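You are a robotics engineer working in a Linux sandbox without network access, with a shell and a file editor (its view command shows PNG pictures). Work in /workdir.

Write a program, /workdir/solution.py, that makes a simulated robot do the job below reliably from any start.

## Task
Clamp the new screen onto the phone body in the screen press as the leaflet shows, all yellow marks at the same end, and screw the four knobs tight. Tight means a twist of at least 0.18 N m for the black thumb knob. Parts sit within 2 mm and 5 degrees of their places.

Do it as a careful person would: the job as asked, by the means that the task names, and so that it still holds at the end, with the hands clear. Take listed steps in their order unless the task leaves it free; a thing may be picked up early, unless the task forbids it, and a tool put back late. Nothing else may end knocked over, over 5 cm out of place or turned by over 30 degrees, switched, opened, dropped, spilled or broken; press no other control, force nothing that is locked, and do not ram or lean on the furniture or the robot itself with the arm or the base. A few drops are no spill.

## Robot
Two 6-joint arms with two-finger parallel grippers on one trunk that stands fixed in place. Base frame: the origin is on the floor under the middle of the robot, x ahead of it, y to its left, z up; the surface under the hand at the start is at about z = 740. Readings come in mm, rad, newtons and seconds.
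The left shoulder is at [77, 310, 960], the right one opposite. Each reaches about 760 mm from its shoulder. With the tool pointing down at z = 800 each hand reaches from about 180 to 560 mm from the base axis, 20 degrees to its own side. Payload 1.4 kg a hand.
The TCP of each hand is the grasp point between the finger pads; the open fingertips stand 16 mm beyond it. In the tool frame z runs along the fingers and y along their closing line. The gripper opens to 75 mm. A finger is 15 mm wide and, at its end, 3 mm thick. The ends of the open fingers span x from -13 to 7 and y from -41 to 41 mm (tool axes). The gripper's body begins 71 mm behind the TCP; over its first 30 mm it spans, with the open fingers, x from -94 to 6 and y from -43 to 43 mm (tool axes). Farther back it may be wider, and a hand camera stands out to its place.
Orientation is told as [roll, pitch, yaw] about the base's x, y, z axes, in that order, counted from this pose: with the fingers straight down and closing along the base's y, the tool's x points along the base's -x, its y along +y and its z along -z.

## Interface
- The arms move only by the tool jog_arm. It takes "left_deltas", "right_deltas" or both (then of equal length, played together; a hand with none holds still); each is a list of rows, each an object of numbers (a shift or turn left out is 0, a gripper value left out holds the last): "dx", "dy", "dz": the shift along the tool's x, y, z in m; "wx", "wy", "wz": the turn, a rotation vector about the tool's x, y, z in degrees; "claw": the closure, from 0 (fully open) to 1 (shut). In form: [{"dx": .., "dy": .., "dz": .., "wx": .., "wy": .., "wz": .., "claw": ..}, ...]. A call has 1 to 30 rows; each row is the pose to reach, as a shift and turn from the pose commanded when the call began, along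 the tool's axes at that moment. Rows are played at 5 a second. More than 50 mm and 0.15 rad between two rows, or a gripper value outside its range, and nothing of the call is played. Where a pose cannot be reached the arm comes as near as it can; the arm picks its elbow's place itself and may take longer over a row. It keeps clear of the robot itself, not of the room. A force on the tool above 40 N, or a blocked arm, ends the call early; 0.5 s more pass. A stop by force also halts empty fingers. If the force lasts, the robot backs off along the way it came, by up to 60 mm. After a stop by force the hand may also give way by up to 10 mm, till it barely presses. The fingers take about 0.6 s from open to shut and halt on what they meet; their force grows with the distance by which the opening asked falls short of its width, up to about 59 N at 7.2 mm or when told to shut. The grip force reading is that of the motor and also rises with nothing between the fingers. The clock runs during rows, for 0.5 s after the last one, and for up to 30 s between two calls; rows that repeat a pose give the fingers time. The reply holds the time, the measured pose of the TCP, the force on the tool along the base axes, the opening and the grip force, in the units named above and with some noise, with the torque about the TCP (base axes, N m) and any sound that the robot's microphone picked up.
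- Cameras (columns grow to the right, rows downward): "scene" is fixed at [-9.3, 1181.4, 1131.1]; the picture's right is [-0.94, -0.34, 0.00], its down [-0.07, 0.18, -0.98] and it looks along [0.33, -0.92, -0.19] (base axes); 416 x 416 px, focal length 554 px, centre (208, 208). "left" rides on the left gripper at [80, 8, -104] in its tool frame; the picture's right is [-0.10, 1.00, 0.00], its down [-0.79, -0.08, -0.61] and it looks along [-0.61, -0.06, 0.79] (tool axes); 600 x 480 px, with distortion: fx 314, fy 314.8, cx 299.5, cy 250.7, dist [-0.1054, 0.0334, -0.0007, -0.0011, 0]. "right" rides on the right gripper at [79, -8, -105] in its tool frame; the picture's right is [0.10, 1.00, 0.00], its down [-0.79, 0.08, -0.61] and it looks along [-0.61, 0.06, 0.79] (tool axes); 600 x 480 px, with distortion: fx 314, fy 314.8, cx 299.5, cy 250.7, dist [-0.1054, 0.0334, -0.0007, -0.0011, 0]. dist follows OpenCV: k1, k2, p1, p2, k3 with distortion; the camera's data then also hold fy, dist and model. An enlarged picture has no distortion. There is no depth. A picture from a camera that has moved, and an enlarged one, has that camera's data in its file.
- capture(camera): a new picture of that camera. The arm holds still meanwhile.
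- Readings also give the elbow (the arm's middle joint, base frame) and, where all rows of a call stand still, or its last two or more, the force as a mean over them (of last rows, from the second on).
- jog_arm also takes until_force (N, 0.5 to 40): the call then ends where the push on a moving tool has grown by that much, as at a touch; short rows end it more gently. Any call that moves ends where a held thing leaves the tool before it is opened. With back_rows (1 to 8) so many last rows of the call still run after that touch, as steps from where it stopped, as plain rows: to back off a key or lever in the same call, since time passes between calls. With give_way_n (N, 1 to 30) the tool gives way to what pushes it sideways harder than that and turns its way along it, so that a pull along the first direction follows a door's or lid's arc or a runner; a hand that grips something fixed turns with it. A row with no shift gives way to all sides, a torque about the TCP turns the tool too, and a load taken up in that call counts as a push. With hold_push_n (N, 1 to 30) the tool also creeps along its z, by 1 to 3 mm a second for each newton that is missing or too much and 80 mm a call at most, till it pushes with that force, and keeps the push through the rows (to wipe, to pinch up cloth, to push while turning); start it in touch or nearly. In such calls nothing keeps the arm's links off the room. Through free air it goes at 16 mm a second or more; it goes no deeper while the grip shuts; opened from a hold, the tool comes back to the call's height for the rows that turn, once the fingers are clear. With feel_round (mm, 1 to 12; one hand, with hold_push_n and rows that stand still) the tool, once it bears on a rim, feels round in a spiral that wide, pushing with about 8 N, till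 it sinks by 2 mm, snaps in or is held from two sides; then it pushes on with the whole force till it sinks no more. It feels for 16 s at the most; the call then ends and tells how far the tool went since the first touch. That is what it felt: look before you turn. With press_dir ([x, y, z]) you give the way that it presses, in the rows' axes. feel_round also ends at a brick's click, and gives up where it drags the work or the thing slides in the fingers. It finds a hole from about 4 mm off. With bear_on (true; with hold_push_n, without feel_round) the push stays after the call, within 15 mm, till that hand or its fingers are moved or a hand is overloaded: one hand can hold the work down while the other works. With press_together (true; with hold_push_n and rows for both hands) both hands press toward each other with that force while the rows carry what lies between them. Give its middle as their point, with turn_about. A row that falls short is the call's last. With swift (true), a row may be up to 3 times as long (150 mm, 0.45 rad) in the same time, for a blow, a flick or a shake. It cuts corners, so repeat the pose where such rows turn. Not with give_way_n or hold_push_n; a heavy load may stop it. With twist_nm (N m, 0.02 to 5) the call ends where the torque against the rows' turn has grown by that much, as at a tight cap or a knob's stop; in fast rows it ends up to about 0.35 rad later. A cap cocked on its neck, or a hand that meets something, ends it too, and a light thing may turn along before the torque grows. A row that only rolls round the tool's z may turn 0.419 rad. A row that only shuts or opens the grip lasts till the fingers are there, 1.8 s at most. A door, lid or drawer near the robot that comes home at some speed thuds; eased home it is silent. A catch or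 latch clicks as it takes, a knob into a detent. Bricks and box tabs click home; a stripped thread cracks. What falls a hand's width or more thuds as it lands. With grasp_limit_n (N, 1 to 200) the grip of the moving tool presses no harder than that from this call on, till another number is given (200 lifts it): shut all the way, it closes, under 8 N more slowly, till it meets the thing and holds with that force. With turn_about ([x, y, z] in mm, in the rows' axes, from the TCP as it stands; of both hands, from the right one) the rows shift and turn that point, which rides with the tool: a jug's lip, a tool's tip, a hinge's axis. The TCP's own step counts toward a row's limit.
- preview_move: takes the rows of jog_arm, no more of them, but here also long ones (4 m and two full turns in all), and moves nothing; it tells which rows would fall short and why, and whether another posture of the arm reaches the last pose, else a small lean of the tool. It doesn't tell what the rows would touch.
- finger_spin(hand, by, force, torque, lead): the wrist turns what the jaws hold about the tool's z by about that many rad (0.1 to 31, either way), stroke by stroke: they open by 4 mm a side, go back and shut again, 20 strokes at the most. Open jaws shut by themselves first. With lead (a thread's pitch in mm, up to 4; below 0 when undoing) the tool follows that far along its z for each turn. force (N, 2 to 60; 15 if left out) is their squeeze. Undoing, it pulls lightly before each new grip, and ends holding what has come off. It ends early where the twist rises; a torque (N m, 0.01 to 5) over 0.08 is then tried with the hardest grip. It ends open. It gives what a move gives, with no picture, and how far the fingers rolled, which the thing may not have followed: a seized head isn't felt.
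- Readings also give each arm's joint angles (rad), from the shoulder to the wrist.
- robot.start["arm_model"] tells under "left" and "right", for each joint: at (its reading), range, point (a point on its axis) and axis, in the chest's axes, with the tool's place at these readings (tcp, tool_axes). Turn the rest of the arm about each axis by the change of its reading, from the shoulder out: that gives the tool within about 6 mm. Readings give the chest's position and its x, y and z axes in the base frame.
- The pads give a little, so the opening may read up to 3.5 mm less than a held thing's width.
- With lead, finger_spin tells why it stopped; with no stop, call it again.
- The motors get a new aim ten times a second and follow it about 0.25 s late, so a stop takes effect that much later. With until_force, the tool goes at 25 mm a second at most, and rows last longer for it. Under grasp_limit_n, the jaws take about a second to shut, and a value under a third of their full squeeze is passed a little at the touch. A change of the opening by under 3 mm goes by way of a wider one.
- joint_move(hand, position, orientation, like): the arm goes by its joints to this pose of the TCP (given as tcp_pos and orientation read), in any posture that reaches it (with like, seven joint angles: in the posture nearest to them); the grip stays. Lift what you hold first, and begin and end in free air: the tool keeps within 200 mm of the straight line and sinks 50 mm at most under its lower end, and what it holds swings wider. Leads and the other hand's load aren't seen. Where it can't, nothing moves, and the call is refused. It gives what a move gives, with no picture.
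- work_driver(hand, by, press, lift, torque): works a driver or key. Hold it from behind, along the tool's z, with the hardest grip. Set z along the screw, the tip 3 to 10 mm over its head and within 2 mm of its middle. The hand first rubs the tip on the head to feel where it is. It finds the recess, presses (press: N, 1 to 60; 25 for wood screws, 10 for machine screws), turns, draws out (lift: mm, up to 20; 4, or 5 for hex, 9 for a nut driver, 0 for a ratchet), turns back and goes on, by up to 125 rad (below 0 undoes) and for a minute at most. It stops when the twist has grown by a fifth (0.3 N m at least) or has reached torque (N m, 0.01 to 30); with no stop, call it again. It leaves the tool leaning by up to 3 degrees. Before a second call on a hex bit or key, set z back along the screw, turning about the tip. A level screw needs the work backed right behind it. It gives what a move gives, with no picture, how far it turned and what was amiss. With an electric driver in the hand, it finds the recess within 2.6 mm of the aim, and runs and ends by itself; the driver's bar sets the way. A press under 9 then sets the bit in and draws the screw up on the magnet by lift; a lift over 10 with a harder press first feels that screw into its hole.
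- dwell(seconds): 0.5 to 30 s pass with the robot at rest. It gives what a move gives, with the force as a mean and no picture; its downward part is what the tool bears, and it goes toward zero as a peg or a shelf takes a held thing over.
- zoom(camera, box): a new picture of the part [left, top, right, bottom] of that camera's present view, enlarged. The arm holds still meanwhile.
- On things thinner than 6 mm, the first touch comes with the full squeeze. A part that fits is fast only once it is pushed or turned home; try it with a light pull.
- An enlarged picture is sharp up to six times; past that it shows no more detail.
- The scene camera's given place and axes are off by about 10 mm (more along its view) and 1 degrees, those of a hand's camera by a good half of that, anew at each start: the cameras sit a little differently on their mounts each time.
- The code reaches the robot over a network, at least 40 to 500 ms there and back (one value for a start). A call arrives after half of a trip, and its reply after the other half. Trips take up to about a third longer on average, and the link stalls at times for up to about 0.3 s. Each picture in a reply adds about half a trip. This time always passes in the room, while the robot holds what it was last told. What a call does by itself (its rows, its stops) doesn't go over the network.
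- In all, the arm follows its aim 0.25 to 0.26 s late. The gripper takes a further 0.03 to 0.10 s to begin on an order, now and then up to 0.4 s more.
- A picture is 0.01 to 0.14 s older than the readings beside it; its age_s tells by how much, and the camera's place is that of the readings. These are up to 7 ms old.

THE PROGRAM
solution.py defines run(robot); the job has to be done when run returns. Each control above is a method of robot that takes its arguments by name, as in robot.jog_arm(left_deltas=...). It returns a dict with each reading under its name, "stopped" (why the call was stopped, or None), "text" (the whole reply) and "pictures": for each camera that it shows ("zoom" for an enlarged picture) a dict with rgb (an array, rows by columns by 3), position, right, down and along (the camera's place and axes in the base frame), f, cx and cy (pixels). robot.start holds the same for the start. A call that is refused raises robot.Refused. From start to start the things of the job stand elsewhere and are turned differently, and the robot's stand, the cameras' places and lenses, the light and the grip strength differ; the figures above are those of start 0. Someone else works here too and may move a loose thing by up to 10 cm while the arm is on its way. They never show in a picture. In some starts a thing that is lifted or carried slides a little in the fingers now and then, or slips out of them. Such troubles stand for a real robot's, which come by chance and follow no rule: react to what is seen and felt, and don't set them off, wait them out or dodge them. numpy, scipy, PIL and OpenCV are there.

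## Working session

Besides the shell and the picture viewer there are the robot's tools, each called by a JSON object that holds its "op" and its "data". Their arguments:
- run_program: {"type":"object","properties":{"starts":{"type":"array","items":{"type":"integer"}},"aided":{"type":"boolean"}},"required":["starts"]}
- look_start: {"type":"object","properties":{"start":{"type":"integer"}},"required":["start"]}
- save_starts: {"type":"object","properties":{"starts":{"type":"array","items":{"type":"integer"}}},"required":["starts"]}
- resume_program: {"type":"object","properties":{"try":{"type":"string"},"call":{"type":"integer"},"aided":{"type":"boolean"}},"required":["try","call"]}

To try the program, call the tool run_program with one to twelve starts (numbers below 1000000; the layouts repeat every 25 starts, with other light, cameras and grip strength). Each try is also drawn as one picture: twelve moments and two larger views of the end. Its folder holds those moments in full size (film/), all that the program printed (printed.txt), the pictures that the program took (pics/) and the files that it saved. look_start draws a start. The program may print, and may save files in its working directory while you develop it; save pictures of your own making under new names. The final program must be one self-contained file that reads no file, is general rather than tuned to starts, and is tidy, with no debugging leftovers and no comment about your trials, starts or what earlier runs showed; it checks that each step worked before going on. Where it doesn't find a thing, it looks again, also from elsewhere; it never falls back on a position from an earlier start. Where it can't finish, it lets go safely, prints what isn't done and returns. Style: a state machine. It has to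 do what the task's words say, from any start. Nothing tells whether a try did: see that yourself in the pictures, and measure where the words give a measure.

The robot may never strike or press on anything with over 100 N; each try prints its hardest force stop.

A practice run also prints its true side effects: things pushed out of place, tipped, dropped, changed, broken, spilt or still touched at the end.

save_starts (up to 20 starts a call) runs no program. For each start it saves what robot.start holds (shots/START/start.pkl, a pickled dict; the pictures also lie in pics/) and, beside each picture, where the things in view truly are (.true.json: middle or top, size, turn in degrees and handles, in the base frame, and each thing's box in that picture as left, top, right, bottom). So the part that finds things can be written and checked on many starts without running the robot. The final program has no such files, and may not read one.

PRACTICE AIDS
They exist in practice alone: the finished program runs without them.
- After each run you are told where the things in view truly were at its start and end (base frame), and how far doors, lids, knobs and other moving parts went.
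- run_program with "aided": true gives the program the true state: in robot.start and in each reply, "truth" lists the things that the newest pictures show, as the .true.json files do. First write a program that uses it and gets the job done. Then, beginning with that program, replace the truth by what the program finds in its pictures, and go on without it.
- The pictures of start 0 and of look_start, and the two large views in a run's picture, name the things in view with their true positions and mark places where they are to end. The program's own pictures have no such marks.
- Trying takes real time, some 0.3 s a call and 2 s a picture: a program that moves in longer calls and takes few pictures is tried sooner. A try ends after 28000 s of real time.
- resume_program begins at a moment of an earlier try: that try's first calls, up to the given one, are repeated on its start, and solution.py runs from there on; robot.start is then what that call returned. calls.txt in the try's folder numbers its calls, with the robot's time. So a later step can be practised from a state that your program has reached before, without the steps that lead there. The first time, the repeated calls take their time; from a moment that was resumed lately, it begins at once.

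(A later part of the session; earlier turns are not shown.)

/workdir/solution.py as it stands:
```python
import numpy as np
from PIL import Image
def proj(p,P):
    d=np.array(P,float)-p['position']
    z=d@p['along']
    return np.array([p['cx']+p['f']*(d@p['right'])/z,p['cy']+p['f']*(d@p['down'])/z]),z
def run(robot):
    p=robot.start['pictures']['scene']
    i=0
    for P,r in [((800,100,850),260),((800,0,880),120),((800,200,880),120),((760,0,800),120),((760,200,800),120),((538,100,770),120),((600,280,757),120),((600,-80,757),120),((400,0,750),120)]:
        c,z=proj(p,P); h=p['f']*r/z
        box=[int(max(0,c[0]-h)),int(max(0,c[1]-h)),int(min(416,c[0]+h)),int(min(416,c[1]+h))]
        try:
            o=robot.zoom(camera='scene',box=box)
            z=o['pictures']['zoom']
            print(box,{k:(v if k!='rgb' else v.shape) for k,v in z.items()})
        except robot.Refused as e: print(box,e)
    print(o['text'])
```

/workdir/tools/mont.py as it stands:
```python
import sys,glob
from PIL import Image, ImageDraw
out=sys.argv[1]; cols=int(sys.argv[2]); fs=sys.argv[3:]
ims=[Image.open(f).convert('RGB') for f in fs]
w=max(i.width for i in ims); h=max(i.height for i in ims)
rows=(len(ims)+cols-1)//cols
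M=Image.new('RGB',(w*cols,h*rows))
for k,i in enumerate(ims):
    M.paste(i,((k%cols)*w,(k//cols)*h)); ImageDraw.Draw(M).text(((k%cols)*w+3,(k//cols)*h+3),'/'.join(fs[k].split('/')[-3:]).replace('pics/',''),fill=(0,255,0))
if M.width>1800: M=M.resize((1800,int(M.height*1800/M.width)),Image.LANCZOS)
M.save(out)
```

```bash
cd /workdir && cat > tools/kin.py <<'E'
import numpy as np
from scipy.spatial.transform import Rotation as Rot
def rv(v): return Rot.from_rotvec(v).as_matrix()
DOWN=np.diag([-1.,1,-1])
def tool(yaw,tilt,side=0):
    return rv([0,0,np.radians(yaw)])@rv([np.radians(side),0,0])@rv([0,-np.radians(tilt),0])@DOWN
def ik(h,p,R):
    y0=300 if h=='left' else -300
    W=np.array(p,float)-166.3*R[:,2]-44*R[:,0]-[60,y0,960]
    a=np.arctan2(W[1],W[0]); e=np.array([np.cos(a),np.sin(a),0]); n=np.array([-e[1],e[0],0])
    z=R[:,2]; b=np.arcsin(np.clip(z@n,-1,1))
    pitch=np.arctan2(-z[2],z@e)
    r=W@e-20-74*np.cos(pitch); hgt=W[2]+74*np.sin(pitch)
    D=np.hypot(r,hgt); L1=264;L2=np.hypot(245,60)
    Dc=min(D,L1+L2-1e-6)
    q2=np.pi/2-np.arctan2(hgt,r)-np.arccos(np.clip((L1**2+Dc**2-L2**2)/(2*L1*Dc),-1,1))
    q3=np.pi-np.arccos(np.clip((L1**2+L2**2-Dc**2)/(2*L1*L2),-1,1))+np.arctan2(60,245)
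    q4=pitch-(q2+q3-np.pi/2)
    u=np.cos(pitch)*e-np.array([0,0,np.sin(pitch)]); x0=np.cross(n,u)
    q6=np.arctan2(np.cross(x0,R[:,0])@z,x0@R[:,0])
    return D,np.array([a,q2,q3,q4,b,q6])
def ok(h,p,R,Dm=505):
    D,q=ik(h,p,R)
    return D<Dm and abs(q[3])<1.5 and abs(q[4])<1.5 and abs(q[5])<2.0
if __name__=='__main__':
    np.set_printoptions(precision=3,suppress=True)
    print(ik('left',[269.4,450.2,961.4],Rot.from_euler('xyz',[-0.005, 0.021, 0.01]).as_matrix()@DOWN))
    print(ik('right',[306.4, -126.8, 966.3],Rot.from_euler('xyz',[0.014, 0.002, 0.012]).as_matrix()@DOWN))
    def mt(h,p,yaw):
        for t in range(-30,90):
            if ok(h,p,tool(yaw,t)): return t
    for bx,by in [(538,100),(538,150),(538,50),(588,150)]:
        print('base',bx,by)
        for n,p in [('pad',(62,130,760)),('phone',(62,228,760)),('screen',(62,-130,760)),('plate',(62,-228,760)),('mid',(0,0,770)),('mid hi',(0,0,830)),('bar far',(35,0,825)),('near L',(-35,48,825)),('near R',(-35,-48,825)),('far L',(35,48,825)),('far R',(35,-48,825))]:
            P=np.array(p)+[bx,by,0]
            s=''
            for h,y0 in (('left',300),('right',-300)):
                az=np.degrees(np.arctan2(P[1]-y0,P[0]-60))
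                s+=f' | {h} yaw0 {mt(h,P,0)} (-30mm {mt(h,P-[30,0,0],0)}) radial({az:.0f}) {mt(h,P,az)} +-45: {mt(h,P,az+45)} +-90 {mt(h,P,az+90)}'
            print('  ',n.ljust(8),s)
E
python3 tools/kin.py
```

```text
(np.float64(369.06551604883896), array([0.533, 0.108, 1.789, 1.265, 0.006, 0.523]))
(np.float64(401.6617876978668), array([0.533, 0.249, 1.599, 1.288, 0.013, 0.521]))
base 538 100
   pad       | left yaw0 16 (-30mm 9) radial(-7) 16 +-45: 18 +-90 None | right yaw0 None (-30mm None) radial(44) None +-45: None +-90 None
   phone     | left yaw0 15 (-30mm 8) radial(3) 15 +-45: 17 +-90 None | right yaw0 None (-30mm None) radial(49) None +-45: None +-90 None
   screen    | left yaw0 42 (-30mm 35) radial(-31) 37 +-45: 50 +-90 None | right yaw0 32 (-30mm 25) radial(27) 30 +-45: 39 +-90 None
   plate     | left yaw0 70 (-30mm 59) radial(-38) 53 +-45: None +-90 None | right yaw0 22 (-30mm 15) radial(18) 21 +-45: 25 +-90 None
   mid       | left yaw0 10 (-30mm 3) radial(-23) 10 +-45: 10 +-90 -6 | right yaw0 43 (-30mm 36) radial(40) 35 +-45: 46 +-90 None
   mid hi    | left yaw0 12 (-30mm 5) radial(-23) 12 +-45: 13 +-90 None | right yaw0 45 (-30mm 39) radial(40) 37 +-45: 48 +-90 None
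   bar far   | left yaw0 20 (-30mm 13) radial(-21) 20 +-45: 23 +-90 None | right yaw0 53 (-30mm 46) radial(38) 43 +-45: 58 +-90 None
   near L    | left yaw0 0 (-30mm -8) radial(-19) 0 +-45: -4 +-90 -30 | right yaw0 51 (-30mm 45) radial(45) 38 +-45: 50 +-90 None
   near R    | left yaw0 9 (-30mm 2) radial(-29) 10 +-45: 9 +-90 -13 | right yaw0 27 (-30mm 20) radial(38) 23 +-45: 28 +-90 None
   far L     | left yaw0 16 (-30mm 9) radial(-17) 16 +-45: 18 +-90 None | right yaw0 67 (-30mm 59) radial(41) 51 +-45: 72 +-90 None
   far R     | left yaw0 25 (-30mm 19) radial(-26) 24 +-45: 30 +-90 None | right yaw0 42 (-30mm 35) radial(34) 36 +-45: 48 +-90 None
base 538 150
   pad       | left yaw0 15 (-30mm 8) radial(-2) 15 +-45: 17 +-90 None | right yaw0 None (-30mm None) radial(47) None +-45: None +-90 None
   phone     | left yaw0 16 (-30mm 9) radial(8) 16 +-45: 18 +-90 None | right yaw0 None (-30mm None) radial(51) None +-45: None +-90 None
   screen    | left yaw0 34 (-30mm 27) radial(-27) 31 +-45: 40 +-90 None | right yaw0 40 (-30mm 33) radial(31) 36 +-45: 48 +-90 None
   plate     | left yaw0 53 (-30mm 45) radial(-35) 44 +-45: 62 +-90 None | right yaw0 26 (-30mm 19) radial(22) 25 +-45: 31 +-90 None
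   mid       | left yaw0 6 (-30mm -2) radial(-17) 6 +-45: 4 +-90 -29 | right yaw0 58 (-30mm 51) radial(43) 44 +-45: 60 +-90 None
   mid hi    | left yaw0 8 (-30mm 1) radial(-17) 8 +-45: 7 +-90 -23 | right yaw0 59 (-30mm 53) radial(43) 45 +-45: 61 +-90 None
   bar far   | left yaw0 16 (-30mm 9) radial(-16) 16 +-45: 18 +-90 None | right yaw0 68 (-30mm 60) radial(41) 52 +-45: 72 +-90 None
   near L    | left yaw0 -4 (-30mm -12) radial(-13) -3 +-45: -9 +-90 -30 | right yaw0 69 (-30mm 63) radial(48) 47 +-45: 65 +-90 None
   near R    | left yaw0 4 (-30mm -4) radial(-24) 4 +-45: 2 +-90 -30 | right yaw0 38 (-30mm 32) radial(42) 31 +-45: 39 +-90 None
   far L     | left yaw0 13 (-30mm 6) radial(-11) 13 +-45: 14 +-90 None | right yaw0 None (-30mm 83) radial(44) 62 +-45: None +-90 None
   far R     | left yaw0 20 (-30mm 13) radial(-21) 19 +-45: 23 +-90 None | right yaw0 53 (-30mm 46) radial(38) 44 +-45: 59 +-90 None
base 538 50
   pad       | left yaw0 18 (-30mm 11) radial(-13) 18 +-45: 21 +-90 None | right yaw0 None (-30mm None) radial(42) 66 +-45: None +-90 None
   phone     | left yaw0 15 (-30mm 8) radial(-2) 15 +-45: 17 +-90 None | right yaw0 None (-30mm None) radial(47) None +-45: None +-90 None
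   screen    | left yaw0 53 (-30mm 45) radial(-35) 45 +-45: 62 +-90 None | right yaw0 26 (-30mm 19) radial(22) 25 +-45: 31 +-90 None
   plate     | left yaw0 None (-30mm None) radial(-42) 66 +-45: None +-90 None | right yaw0 18 (-30mm 11) radial(13) 18 +-45: 21 +-90 None
   mid       | left yaw0 15 (-30mm 8) radial(-28) 15 +-45: 17 +-90 None | right yaw0 32 (-30mm 25) radial(36) 27 +-45: 35 +-90 None
   mid hi    | left yaw0 18 (-30mm 11) radial(-28) 17 +-45: 20 +-90 None | right yaw0 34 (-30mm 28) radial(36) 29 +-45: 38 +-90 None
   bar far   | left yaw0 26 (-30mm 19) radial(-26) 24 +-45: 30 +-90 None | right yaw0 41 (-30mm 35) radial(34) 36 +-45: 47 +-90 None
   near L    | left yaw0 4 (-30mm -3) radial(-25) 5 +-45: 2 +-90 -30 | right yaw0 37 (-30mm 31) radial(42) 30 +-45: 38 +-90 None
   near R    | left yaw0 17 (-30mm 10) radial(-34) 16 +-45: 18 +-90 None | right yaw0 17 (-30mm 10) radial(34) 16 +-45: 18 +-90 None
   far L     | left yaw0 20 (-30mm 14) radial(-21) 20 +-45: 24 +-90 None | right yaw0 52 (-30mm 45) radial(38) 43 +-45: 58 +-90 None
   far R     | left yaw0 32 (-30mm 26) radial(-30) 29 +-45: 38 +-90 None | right yaw0 33 (-30mm 26) radial(30) 30 +-45: 38 +-90 None
base 588 150
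   pad       | left yaw0 27 (-30mm 20) radial(-2) 27 +-45: 34 +-90 None | right yaw0 None (-30mm None) radial(45) None +-45: None +-90 None
   phone     | left yaw0 28 (-30mm 21) radial(8) 28 +-45: 35 +-90 None | right yaw0 None (-30mm None) radial(49) None +-45: None +-90 None
   screen    | left yaw0 46 (-30mm 39) radial(-25) 43 +-45: 59 +-90 None | right yaw0 54 (-30mm 45) radial(28) 48 +-45: 68 +-90 None
   plate     | left yaw0 70 (-30mm 59) radial(-33) 57 +-45: None +-90 None | right yaw0 38 (-30mm 31) radial(21) 37 +-45: 49 +-90 None
   mid       | left yaw0 17 (-30mm 10) radial(-16) 17 +-45: 20 +-90 None | right yaw0 76 (-30mm 64) radial(40) 55 +-45: None +-90 None
   mid hi    | left yaw0 20 (-30mm 13) radial(-16) 19 +-45: 23 +-90 None | right yaw0 73 (-30mm 64) radial(40) 55 +-45: 80 +-90 None
   bar far   | left yaw0 28 (-30mm 21) radial(-15) 27 +-45: 34 +-90 None | right yaw0 None (-30mm 74) radial(39) 64 +-45: None +-90 None
   near L    | left yaw0 9 (-30mm 1) radial(-12) 9 +-45: 8 +-90 -20 | right yaw0 None (-30mm 74) radial(45) 57 +-45: None +-90 None
   near R    | left yaw0 15 (-30mm 8) radial(-22) 15 +-45: 17 +-90 None | right yaw0 49 (-30mm 42) radial(39) 40 +-45: 53 +-90 None
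   far L     | left yaw0 25 (-30mm 18) radial(-10) 25 +-45: 30 +-90 None | right yaw0 None (-30mm None) radial(41) 81 +-45: None +-90 None
   far R     | left yaw0 31 (-30mm 25) radial(-19) 30 +-45: 39 +-90 None | right yaw0 66 (-30mm 58) radial(36) 54 +-45: 78 +-90 None
```

```bash
cd /workdir && mkdir -p exp && cat > exp/base.py <<'E'
import numpy as np, pickle, time
from scipy.spatial.transform import Rotation as Rot
np.set_printoptions(precision=2,suppress=True,linewidth=170)
def rv(v): return Rot.from_rotvec(v).as_matrix()
def lg(R): return Rot.from_matrix(R).as_rotvec()
DOWN=np.diag([-1.,1,-1])
def tool(yaw,tilt,side=0):
    return rv([0,0,np.radians(yaw)])@rv([np.radians(side),0,0])@rv([0,-np.radians(tilt),0])@DOWN
LOG=[]
class Arm:
    def __init__(s,robot,h):
        s.r=robot;s.h=h;s.read(robot.start);s.cp=s.p.copy();s.cR=s.R.copy()
    def read(s,o):
        s.o=o
        if s.h+'_tcp_pos' in o:
            s.p=np.array(o[s.h+'_tcp_pos']);s.R=Rot.from_euler('xyz',o[s.h+'_orientation']).as_matrix()@DOWN
            s.F=np.array(o[s.h+'_force']);s.gap=o[s.h+'_finger_gap'];s.q=np.array(o[s.h+'_joint angles'])
        return o
    def rows(s,p,R,step=40,ang=0.13,claw=None,hold=0):
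        d=s.cR.T@(np.array(p,float)-s.cp);w=lg(s.cR.T@R)
        n=int(max(1,np.ceil(np.linalg.norm(d)/step),np.ceil(np.linalg.norm(w)/ang)))
        rows=[]
        for i in list(range(1,n+1))+[n]*hold:
            r=dict(zip(('dx','dy','dz','wx','wy','wz'),map(float,np.r_[d/1000,np.degrees(w)]*i/n)))
            if claw is not None: r['claw']=claw
            rows.append(r)
        return rows
    def go(s,p,R=None,step=40,ang=0.13,claw=None,hold=0,**kw):
        R=s.cR if R is None else R
        t=time.time()
        o=s.r.jog_arm(**{s.h+'_deltas':s.rows(p,R,step,ang,claw,hold)},**kw)
        s.dt=time.time()-t
        s.cp=np.array(p,float);s.cR=R
        s.read(o)
        LOG.append(dict(kind='move',h=s.h,cp=s.cp,cR=s.cR,o={k:v for k,v in o.items() if k!='pictures'}))
        return o
    def show(s,tag=''):
        print(tag,s.h,'t %.1f'%s.o['t'],'cmd',s.cp,'err',s.p-s.cp,'ang',np.degrees(lg(s.R@s.cR.T)),'F',s.F,'gap',s.gap,s.o['stopped'] or '')
    def pic(s,tag='',cam=None,box=None):
        t=time.time()
        cam=cam or s.h
        o=s.r.zoom(camera=cam,box=box) if box else s.r.capture(camera=cam)
        s.dt=time.time()-t
        pic=o['pictures']['zoom' if box else cam]
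        LOG.append(dict(kind='pic',tag=tag,h=s.h,cam=cam,box=box,p=s.p,R=s.R,q=s.q,gap=s.gap,pic=dict(pic),o={k:v for k,v in o.items() if k!='pictures'}))
        return o
    def scene(s,P,r,tag=''):
        p=s.r.start['pictures']['scene']
        d=np.array(P,float)-p['position'];z=d@p['along']
        c=np.array([p['cx']+p['f']*(d@p['right'])/z,p['cy']+p['f']*(d@p['down'])/z]);h=p['f']*r/z
        box=[int(max(0,c[0]-h)),int(max(0,c[1]-h)),int(min(416,c[0]+h)),int(min(416,c[1]+h))]
        return s.pic(tag,'scene',box)
def save(): pickle.dump(LOG,open('log.pkl','wb'))
E
cat > exp/e1.py <<'E'
def run(robot):
    L=Arm(robot,'left');R=Arm(robot,'right')
    o=L.go([400,250,900],tool(0,0));L.show();print(o['text']);print(o.keys(),o['pictures'].keys(),L.dt)
    o=L.pic();print(o['text'],o.keys(),L.dt)
    L.scene(L.p+[30,0,70],130)
    L.go([400,250,900],tool(80,0));L.show();L.scene(L.p+[0,0,70],130)
    L.go([400,250,900],tool(20,0));L.show();L.scene(L.p+[30,0,70],130);L.scene(L.p+[20,0,30],60)
    L.go([520,100,900],tool(0,20));L.show();L.pic()
    L.go([520,100,850],tool(0,20));L.show();L.pic()
    L.go([538,100,840],tool(0,20));L.show();L.pic();o=L.pic(box=[150,130,450,370]);print(L.dt,o['pictures']['zoom']['rgb'].shape)
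    L.scene(L.p+[0,0,40],150)
    for ax in range(3):
        for k in [1]*6+[-1]*10+[1]*4:
            d=np.zeros(3);d[ax]=k
            L.go(L.cp+d);L.show()
    print(L.dt)
    L.go(L.cp,claw=1.0);L.show();L.pic()
    save()
E
cat exp/base.py exp/e1.py > solution.py
```

```text
(no output)
```

{"op": "run_program", "data": {"starts": [0], "aided": true}}

```text
start 0: the program ran to its end; ended at 72 s after 78 calls; force stops 0; side effects: none; picture: runs/005_start0/film.png
truly, at the start (base frame, mm): red silicone pad middle [600.0, 230.0, 757.0], turned -90.0 degrees; purple phone body middle [600.0, 328.0, 758.0], turned -90.0 degrees; new black screen middle [600.0, -30.0, 756.0], turned -90.0 degrees; padded press plate middle [600.0, -128.0, 760.0], turned -90.0 degrees; blue clamp bar middle [493.0, 280.0, 753.0], turned -90.0 degrees; blue clamp bar middle [296.0, 83.0, 745.0], turned -54.0 degrees; white nylon collar middle [301.0, -11.0, 744.0], turned -95.0 degrees; white nylon collar middle [407.0, 119.0, 752.0], turned -56.0 degrees; white nylon collar middle [348.0, -232.0, 744.0], turned -14.0 degrees; white nylon collar middle [528.0, -207.0, 752.0], turned 16.0 degrees; black thumb knob middle [413.0, -25.0, 755.0], turned -57.0 degrees; black thumb knob middle [344.0, -107.0, 747.0], turned 2.0 degrees; black thumb knob middle [404.0, -147.0, 755.0], turned -119.0 degrees; black thumb knob middle [417.0, -302.0, 747.0], turned -112.0 degrees; screen press base middle [538.0, 100.0, 779.0], turned -90.0 degrees; beige work board middle [538.0, 100.0, 747.0], turned -90.0 degrees
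truly, at the end (base frame, mm): red silicone pad middle [600.0, 230.0, 757.0], turned -90.0 degrees; purple phone body middle [600.0, 328.0, 758.0], turned -90.0 degrees; new black screen middle [600.0, -30.0, 756.0], turned -90.0 degrees; padded press plate middle [600.0, -128.0, 760.0], turned -90.0 degrees; blue clamp bar middle [493.0, 280.0, 753.0], turned -90.0 degrees; blue clamp bar middle [296.0, 83.0, 745.0], turned -54.0 degrees; white nylon collar middle [301.0, -11.0, 744.0], turned -95.0 degrees; white nylon collar middle [407.0, 119.0, 752.0], turned -56.0 degrees; white nylon collar middle [348.0, -232.0, 744.0], turned -14.0 degrees; white nylon collar middle [528.0, -207.0, 752.0], turned 16.0 degrees; black thumb knob middle [413.0, -25.0, 755.0], turned -57.0 degrees; black thumb knob middle [344.0, -107.0, 747.0], turned 2.0 degrees; black thumb knob middle [404.0, -147.0, 755.0], turned -119.0 degrees; black thumb knob middle [417.0, -302.0, 747.0], turned -112.0 degrees; screen press base middle [538.0, 100.0, 779.0], turned -90.0 degrees; beige work board middle [538.0, 100.0, 747.0], turned -90.0 degrees
.0 
 left t 50.7 cmd [538.  99. 840.] err [ 0.2 -0.3 -2.3] ang [-0.38  0.   -0.02] F [-0.8  0.2  0.2] gap 75.0 
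 left t 51.6 cmd [538. 100. 840.] err [ 0.7 -0.6 -2.1] ang [-0.48  0.   -0.06] F [0.4 0.5 0. ] gap 75.0 
 left t 52.5 cmd [538. 100. 841.] err [ 0.6 -0.9 -3.1] ang [-0.48  0.   -0.06] F [ 0.9 -0.9 -0.4] gap 75.0 
 left t 53.5 cmd [538. 100. 842.] err [ 0.6 -0.9 -4. ] ang [-0.48  0.   -0.06] F [ 0.5  0.2 -0.4] gap 75.0 
 left t 54.4 cmd [538. 100. 843.] err [ 0.3 -1.3 -4.9] ang [-0.48  0.   -0.06] F [ 1.3 -1.3  0.5] gap 75.0 
 left t 55.3 cmd [538. 100. 844.] err [-0.3 -1.  -5.8] ang [-0.38  0.12 -0.02] F [-1.8  0.8 -0.9] gap 75.0 
 left t 56.2 cmd [538. 100. 845.] err [-0.6 -0.9 -6.8] ang [-0.38  0.18 -0.02] F [-2.4  0.5 -1.2] gap 75.0 
 left t 57.4 cmd [538. 100. 846.] err [-1.7 -0.2 -8. ] ang [-0.16  0.52 -0.06] F [-4.8  1.6 -1.3] gap 75.0 
 left t 58.3 cmd [538. 100. 845.] err [-1.2  0.1 -6.1] ang [-0.16  0.52 -0.06] F [-1.6  1.3 -0.8] gap 75.0 
 left t 59.2 cmd [538. 100. 844.] err [-1.3 -0.1 -5.2] ang [-0.16  0.52 -0.06] F [-4.2  1.7 -1.2] gap 75.0 
 left t 60.1 cmd [538. 100. 843.] err [-1.3 -0.2 -4.2] ang [-0.16  0.52 -0.06] F [-1.8  1.2 -2.1] gap 75.0 
 left t 61.1 cmd [538. 100. 842.] err [-1.   0.  -3.1] ang [-0.22  0.4  -0.08] F [ 0.6 -0.1 -1. ] gap 75.0 
 left t 62.0 cmd [538. 100. 841.] err [-1.1 -0.2 -2.2] ang [-0.22  0.4  -0.08] F [-2.3  0.3 -0.4] gap 75.0 
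 left t 62.9 cmd [538. 100. 840.] err [-1.1 -0.3 -1.2] ang [-0.22  0.4  -0.08] F [-1.4  1.3 -0.3] gap 75.0 
 left t 63.8 cmd [538. 100. 839.] err [-0.8 -0.1 -0.2] ang [-0.22  0.4  -0.08] F [ 0.8 -0.8  0.2] gap 75.0 
 left t 64.8 cmd [538. 100. 838.] err [-0.8  0.   0.8] ang [-0.22  0.4  -0.08] F [ 1.6 -0.2  0.4] gap 75.0 
 left t 65.7 cmd [538. 100. 837.] err [-1.  -0.2  1.6] ang [-0.22  0.4  -0.08] F [-0.2  0.1 -0.4] gap 75.0 
 left t 66.6 cmd [538. 100. 836.] err [-0.8 -0.2  2.9] ang [-0.27  0.4  -0.1 ] F [ 2.3 -1.5  0.6] gap 75.0 
 left t 67.5 cmd [538. 100. 837.] err [-0.8 -0.2  1.9] ang [-0.22  0.4  -0.08] F [ 2.2 -1.3  0. ] gap 75.0 
 left t 68.5 cmd [538. 100. 838.] err [-0.9 -0.4  1. ] ang [-0.22  0.4  -0.08] F [ 2.9 -1.8  1.4] gap 75.0 
 left t 69.4 cmd [538. 100. 839.] err [-1.  -0.5  0. ] ang [-0.22  0.4  -0.08] F [ 2.2 -1.2  0.4] gap 75.0 
 left t 70.3 cmd [538. 100. 840.] err [-1.1 -0.1 -1.1] ang [-0.22  0.4  -0.08] F [0.4 0.1 0.4] gap 75.0 
0.9279367923736572
 left t 71.6 cmd [538. 100. 840.] err [-1.1 -0.2 -1.1] ang [-0.22  0.4  -0.08] F [-0.5  0.5 -0.6] gap 0.0
```

```bash
cd /workdir; d=$(ls -d runs/*|tail -1); echo $d; ls $d $d/pics; cat $d/printed.txt
```

```text
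runs/005_start0
runs/005_start0:
calls.txt
film
film.png
log.pkl
pics
printed.txt
solution.py

runs/005_start0/pics:
000_left.json
000_left.png
000_right.json
000_right.png
000_scene.json
000_scene.png
002_left.json
002_left.png
003_zoom.json
003_zoom.png
006_zoom.json
006_zoom.png
008_zoom.json
008_zoom.png
009_zoom.json
009_zoom.png
012_left.json
012_left.png
014_left.json
014_left.png
016_left.json
016_left.png
017_zoom.json
017_zoom.png
018_zoom.json
018_zoom.png
091_left.json
091_left.png
 left t 2.1 cmd [400. 250. 900.] err [-7.9  3.2  4.2] ang [-0.11  0.52 -1.32] F [-4.1  0.5 -1.2] gap 75.0 
t: 2.1
left_tcp_pos: [392.1, 253.2, 904.2]
left_orientation: [-0.002, 0.009, -0.023]
left_force: [-4.1, 0.5, -1.2]
left_torque: [0.1, 0.09, -0.08]
left_finger_gap: 75.0
left_grip_force: 0.1
left_joint angles: [0.126, 0.45, 0.0, 1.576, 1.124, 1.567, 0.103]
left_elbow: [194.0, 283.2, 1197.9]
right_tcp_pos: [306.4, -126.9, 966.3]
right_orientation: [0.016, 0.002, 0.012]
right_force: [-0.4, -0.1, -0.6]
right_torque: [-0.03, 0.02, 0.0]
right_finger_gap: 75.0
right_grip_force: 0.0
right_joint angles: [0.532, 0.25, 0.0, 1.599, 1.288, 1.557, 0.52]
right_elbow: [132.8, -257.0, 1215.9]
left joints allow a turn about the tool's z of: [2.269, -1.92]
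chest position: [0.0, -0.2, 960.0]
chest axes: [[1.0, 0.0, 0.0], [0.0, 1.0, 0.0], [0.0, 0.0, 1.0]]
dict_keys(['stopped', 'text', 't', 'left_tcp_pos', 'left_orientation', 'left_force', 'left_torque', 'left_finger_gap', 'left_grip_force', 'left_joint angles', 'left_elbow', 'right_tcp_pos', 'right_orientation', 'right_force', 'right_torque', 'right_finger_gap', 'right_grip_force', 'right_joint angles', 'right_elbow', "left joints allow a turn about the tool's z of", 'chest position', 'chest axes', 'truth', 'pictures']) dict_keys([]) 1.7222518920898438
taken dict_keys(['stopped', 'text', 'taken', 'truth', 'pictures']) 1.5646567344665527
 left t 5.6 cmd [400. 250. 900.] err [-2.5 -3.  -3. ] ang [-0.11  1.48 -3.17] F [5.1 0.1 0.8] gap 75.0 
 left t 8.5 cmd [400. 250. 900.] err [-0.1  0.   3. ] ang [-0.2  -1.06  2.68] F [-5.1  0.5 -1.2] gap 75.0 
 left t 10.9 cmd [520. 100. 900.] err [-5.  -0.3  6. ] ang [-1.52  0.5   0.78] F [-4.8  1.9 -0.8] gap 75.0 
 left t 12.3 cmd [520. 100. 850.] err [-4.7 -0.3 11.2] ang [-0.54  0.69  0.32] F [-0.5 -0.1  0.5] gap 75.0 
 left t 13.7 cmd [538. 100. 840.] err [-3.1 -5.6  4.2] ang [-1.02 -0.69  0.14] F [-7.4  2.6 -1.5] gap 75.0 
1.1936626434326172 (479, 600, 3)
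 left t 15.6 cmd [539. 100. 840.] err [-0.7 -5.8  8.1] ang [-1.12 -1.09  0.09] F [-8.5  3.6 -0.3] gap 75.0 
 left t 16.5 cmd [540. 100. 840.] err [-1.3 -5.6  6.8] ang [-1.12 -0.97  0.04] F [-8.9  2.9  0.6] gap 75.0 
 left t 17.4 cmd [541. 100. 840.] err [-1.  -5.8  7.6] ang [-1.12 -1.09  0.09] F [-7.7  2.4 -1.4] gap 75.0 
 left t 18.4 cmd [542. 100. 840.] err [-0.7 -5.1  8.6] ang [-1.12 -1.09  0.09] F [-8.4  2.7 -0.5] gap 75.0 
 left t 19.3 cmd [543. 100. 840.] err [-0.6 -5.3  7.2] ang [-1.01 -1.03  0.13] F [-7.   2.2  0.3] gap 75.0 
 left t 20.2 cmd [544. 100. 840.] err [-0.5 -5.5  8.1] ang [-1.01 -1.09  0.13] F [-7.8  2.5 -0.8] gap 75.0 
 left t 21.1 cmd [543. 100. 840.] err [ 0.8 -5.1  8.2] ang [-1.01 -1.03  0.13] F [-4.8  1.  -0.3] gap 75.0 
 left t 22.1 cmd [542. 100. 840.] err [ 2.  -5.   8.3] ang [-1.01 -1.09  0.13] F [ 0.3 -0.8  1.1] gap 75.0 
 left t 23.0 cmd [541. 100. 840.] err [ 1.6 -4.2  6.1] ang [-0.86 -0.69  0.08] F [ 2.  -1.   0.7] gap 75.0 
 left t 23.9 cmd [540. 100. 840.] err [ 2.3 -4.   5.7] ang [-0.86 -0.57  0.08] F [ 2.8 -1.2  1.4] gap 75.0 
 left t 24.9 cmd [539. 100. 840.] err [-1.8 -2.1  0.4] ang [-0.38  0.4   0.04] F [ 4.7 -1.7  0.5] gap 75.0 
 left t 25.8 cmd [538. 100. 840.] err [-0.8 -2.1  0.3] ang [-0.38  0.4   0.04] F [ 3.9 -2.5  1.6] gap 75.0 
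 left t 26.7 cmd [537. 100. 840.] err [-0.5 -2.1 -0.6] ang [-0.38  0.52  0.09] F [ 4.1 -2.2  0.8] gap 75.0 
 left t 27.6 cmd [536. 100. 840.] err [-3.7 -0.1 -7.8] ang [-0.    1.38  0.11] F [ 6.  -1.9 -0.6] gap 75.0 
 left t 28.5 cmd [535. 100. 840.] err [-2.3 -0.5 -7.9] ang [-0.    1.21  0.11] F [ 6.2 -3.5  0.4] gap 75.0 
 left t 29.5 cmd [534. 100. 840.] err [ -3.8   0.5 -11.4] ang [0.16 1.67 0.06] F [ 6.5 -3.2 -0.3] gap 75.0 
 left t 30.4 cmd [535. 100. 840.] err [ -4.8   0.7 -11.4] ang [0.16 1.67 0.06] F [ 3.3 -2.2 -1.3] gap 75.0 
 left t 31.3 cmd [536. 100. 840.] err [ -5.8   1.  -11.5] ang [0.16 1.67 0.06] F [-1.2  0.7 -0.3] gap 75.0 
 left t 32.2 cmd [537. 100. 840.] err [-5.   0.  -9.6] ang [-0.    1.32  0.11] F [-2.8  2.3 -1.4] gap 75.0 
 left t 33.1 cmd [538. 100. 840.] err [-5.4 -0.1 -8.7] ang [-0.11  1.21  0.08] F [-2.3  1.4 -1.3] gap 75.0 
 left t 34.1 cmd [538. 101. 840.] err [-5.2 -0.9 -8.5] ang [-0.11  1.09  0.08] F [-0.2  0.2 -0.8] gap 75.0 
 left t 35.0 cmd [538. 102. 840.] err [-5.  -1.6 -8.4] ang [-0.11  1.09  0.13] F [-1.3  0.4 -0.8] gap 75.0 
 left t 35.9 cmd [538. 103. 840.] err [-4.9 -2.6 -8.3] ang [-0.11  1.09  0.13] F [-1.6 -0.8 -0.7] gap 75.0 
 left t 36.9 cmd [538. 104. 840.] err [-4.4 -3.5 -8.2] ang [-0.11  1.09  0.08] F [ 2.9 -1.6  0. ] gap 75.0 
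 left t 37.8 cmd [538. 105. 840.] err [-4.4 -3.9 -8.1] ang [-0.11  1.09  0.08] F [ 5.1 -3.1 -0.5] gap 75.0 
 left t 38.7 cmd [538. 106. 840.] err [-3.7 -3.6 -8. ] ang [-0.    1.09  0.11] F [ 4.8 -2.5 -0.2] gap 75.0 
 left t 39.6 cmd [538. 105. 840.] err [-3.7 -2.2 -8.1] ang [-0.    1.09  0.11] F [ 2.8 -1.3 -0.7] gap 75.0 
 left t 40.5 cmd [538. 104. 840.] err [-3.7 -1.1 -8.1] ang [-0.    1.09  0.11] F [ 0.9 -1.1 -1.2] gap 75.0 
 left t 41.5 cmd [538. 103. 840.] err [-3.8 -0.1 -8.1] ang [-0.    1.09  0.11] F [-1.8  0.4 -1.9] gap 75.0 
 left t 42.4 cmd [538. 102. 840.] err [-3.8  0.5 -8. ] ang [-0.    0.98  0.11] F [-0.7  0.4 -0.6] gap 75.0 
 left t 43.3 cmd [538. 101. 840.] err [-3.9  1.3 -7.9] ang [-0.    0.98  0.11] F [-1.5  0.3 -0.5] gap 75.0 
 left t 44.2 cmd [538. 100. 840.] err [-4.1  1.5 -7.9] ang [0.   0.98 0.  ] F [-0.9  0.9 -1.3] gap 75.0 
 left t 45.1 cmd [538.  99. 840.] err [-2.7  1.  -5.6] ang [-0.16  0.58 -0.06] F [-4.3  2.3 -0.7] gap 75.0 
 left t 46.1 cmd [538.  98. 840.] err [-1.9  1.1 -5. ] ang [-0.27  0.52 -0.1 ] F [-3.8  2.4 -2.3] gap 75.0 
 left t 47.0 cmd [538.  97. 840.] err [-0.3  1.  -2.7] ang [-0.38  0.06 -0.14] F [-4.9  2.9 -2.2] gap 75.0 
 left t 47.9 cmd [538.  96. 840.] err [-0.4  1.8 -2.6] ang [-0.38  0.06 -0.14] F [-4.9  3.2 -1.3] gap 75.0 
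 left t 48.9 cmd [538.  97. 840.] err [-0.4  0.7 -2.5] ang [-0.38  0.06 -0.14] F [-3.9  1.9 -1.8] gap 75.0 
 left t 49.8 cmd [538.  98. 840.] err [-0.1 -0.1 -2.3] ang [-0.38  0.   -0.14] F [-1.2  0.8 -1.6] gap 75.0 
 left t 50.7 cmd [538.  99. 840.] err [ 0.2 -0.3 -2.3] ang [-0.38  0.   -0.02] F [-0.8  0.2  0.2] gap 75.0 
 left t 51.6 cmd [538. 100. 840.] err [ 0.7 -0.6 -2.1] ang [-0.48  0.   -0.06] F [0.4 0.5 0. ] gap 75.0 
 left t 52.5 cmd [538. 100. 841.] err [ 0.6 -0.9 -3.1] ang [-0.48  0.   -0.06] F [ 0.9 -0.9 -0.4] gap 75.0 
 left t 53.5 cmd [538. 100. 842.] err [ 0.6 -0.9 -4. ] ang [-0.48  0.   -0.06] F [ 0.5  0.2 -0.4] gap 75.0 
 left t 54.4 cmd [538. 100. 843.] err [ 0.3 -1.3 -4.9] ang [-0.48  0.   -0.06] F [ 1.3 -1.3  0.5] gap 75.0 
 left t 55.3 cmd [538. 100. 844.] err [-0.3 -1.  -5.8] ang [-0.38  0.12 -0.02] F [-1.8  0.8 -0.9] gap 75.0 
 left t 56.2 cmd [538. 100. 845.] err [-0.6 -0.9 -6.8] ang [-0.38  0.18 -0.02] F [-2.4  0.5 -1.2] gap 75.0 
 left t 57.4 cmd [538. 100. 846.] err [-1.7 -0.2 -8. ] ang [-0.16  0.52 -0.06] F [-4.8  1.6 -1.3] gap 75.0 
 left t 58.3 cmd [538. 100. 845.] err [-1.2  0.1 -6.1] ang [-0.16  0.52 -0.06] F [-1.6  1.3 -0.8] gap 75.0 
 left t 59.2 cmd [538. 100. 844.] err [-1.3 -0.1 -5.2] ang [-0.16  0.52 -0.06] F [-4.2  1.7 -1.2] gap 75.0 
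 left t 60.1 cmd [538. 100. 843.] err [-1.3 -0.2 -4.2] ang [-0.16  0.52 -0.06] F [-1.8  1.2 -2.1] gap 75.0 
 left t 61.1 cmd [538. 100. 842.] err [-1.   0.  -3.1] ang [-0.22  0.4  -0.08] F [ 0.6 -0.1 -1. ] gap 75.0 
 left t 62.0 cmd [538. 100. 841.] err [-1.1 -0.2 -2.2] ang [-0.22  0.4  -0.08] F [-2.3  0.3 -0.4] gap 75.0 
 left t 62.9 cmd [538. 100. 840.] err [-1.1 -0.3 -1.2] ang [-0.22  0.4  -0.08] F [-1.4  1.3 -0.3] gap 75.0 
 left t 63.8 cmd [538. 100. 839.] err [-0.8 -0.1 -0.2] ang [-0.22  0.4  -0.08] F [ 0.8 -0.8  0.2] gap 75.0 
 left t 64.8 cmd [538. 100. 838.] err [-0.8  0.   0.8] ang [-0.22  0.4  -0.08] F [ 1.6 -0.2  0.4] gap 75.0 
 left t 65.7 cmd [538. 100. 837.] err [-1.  -0.2  1.6] ang [-0.22  0.4  -0.08] F [-0.2  0.1 -0.4] gap 75.0 
 left t 66.6 cmd [538. 100. 836.] err [-0.8 -0.2  2.9] ang [-0.27  0.4  -0.1 ] F [ 2.3 -1.5  0.6] gap 75.0 
 left t 67.5 cmd [538. 100. 837.] err [-0.8 -0.2  1.9] ang [-0.22  0.4  -0.08] F [ 2.2 -1.3  0. ] gap 75.0 
 left t 68.5 cmd [538. 100. 838.] err [-0.9 -0.4  1. ] ang [-0.22  0.4  -0.08] F [ 2.9 -1.8  1.4] gap 75.0 
 left t 69.4 cmd [538. 100. 839.] err [-1.  -0.5  0. ] ang [-0.22  0.4  -0.08] F [ 2.2 -1.2  0.4] gap 75.0 
 left t 70.3 cmd [538. 100. 840.] err [-1.1 -0.1 -1.1] ang [-0.22  0.4  -0.08] F [0.4 0.1 0.4] gap 75.0 
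0.9279367923736572
 left t 71.6 cmd [538. 100. 840.] err [-1.1 -0.2 -1.1] ang [-0.22  0.4  -0.08] F [-0.5  0.5 -0.6] gap 0.0 
```

```bash
cd /workdir && P=runs/005_start0/pics; python3 tools/mont.py /tmp/m1.png 3 $P/003_zoom.png $P/006_zoom.png $P/008_zoom.png $P/009_zoom.png $P/018_zoom.png $P/012_left.png $P/016_left.png $P/017_zoom.png $P/091_left.png; cat $P/017_zoom.json
```

```text
{"position": [424.4, 103.0, 915.4], "right": [0.0901, 0.9958, 0.0169], "down": [0.5162, -0.0612, 0.8543], "along": [0.8518, -0.0683, -0.5195], "f": 604.0, "cx": 298.1, "cy": 240.4, "age_s": 0.026}
```

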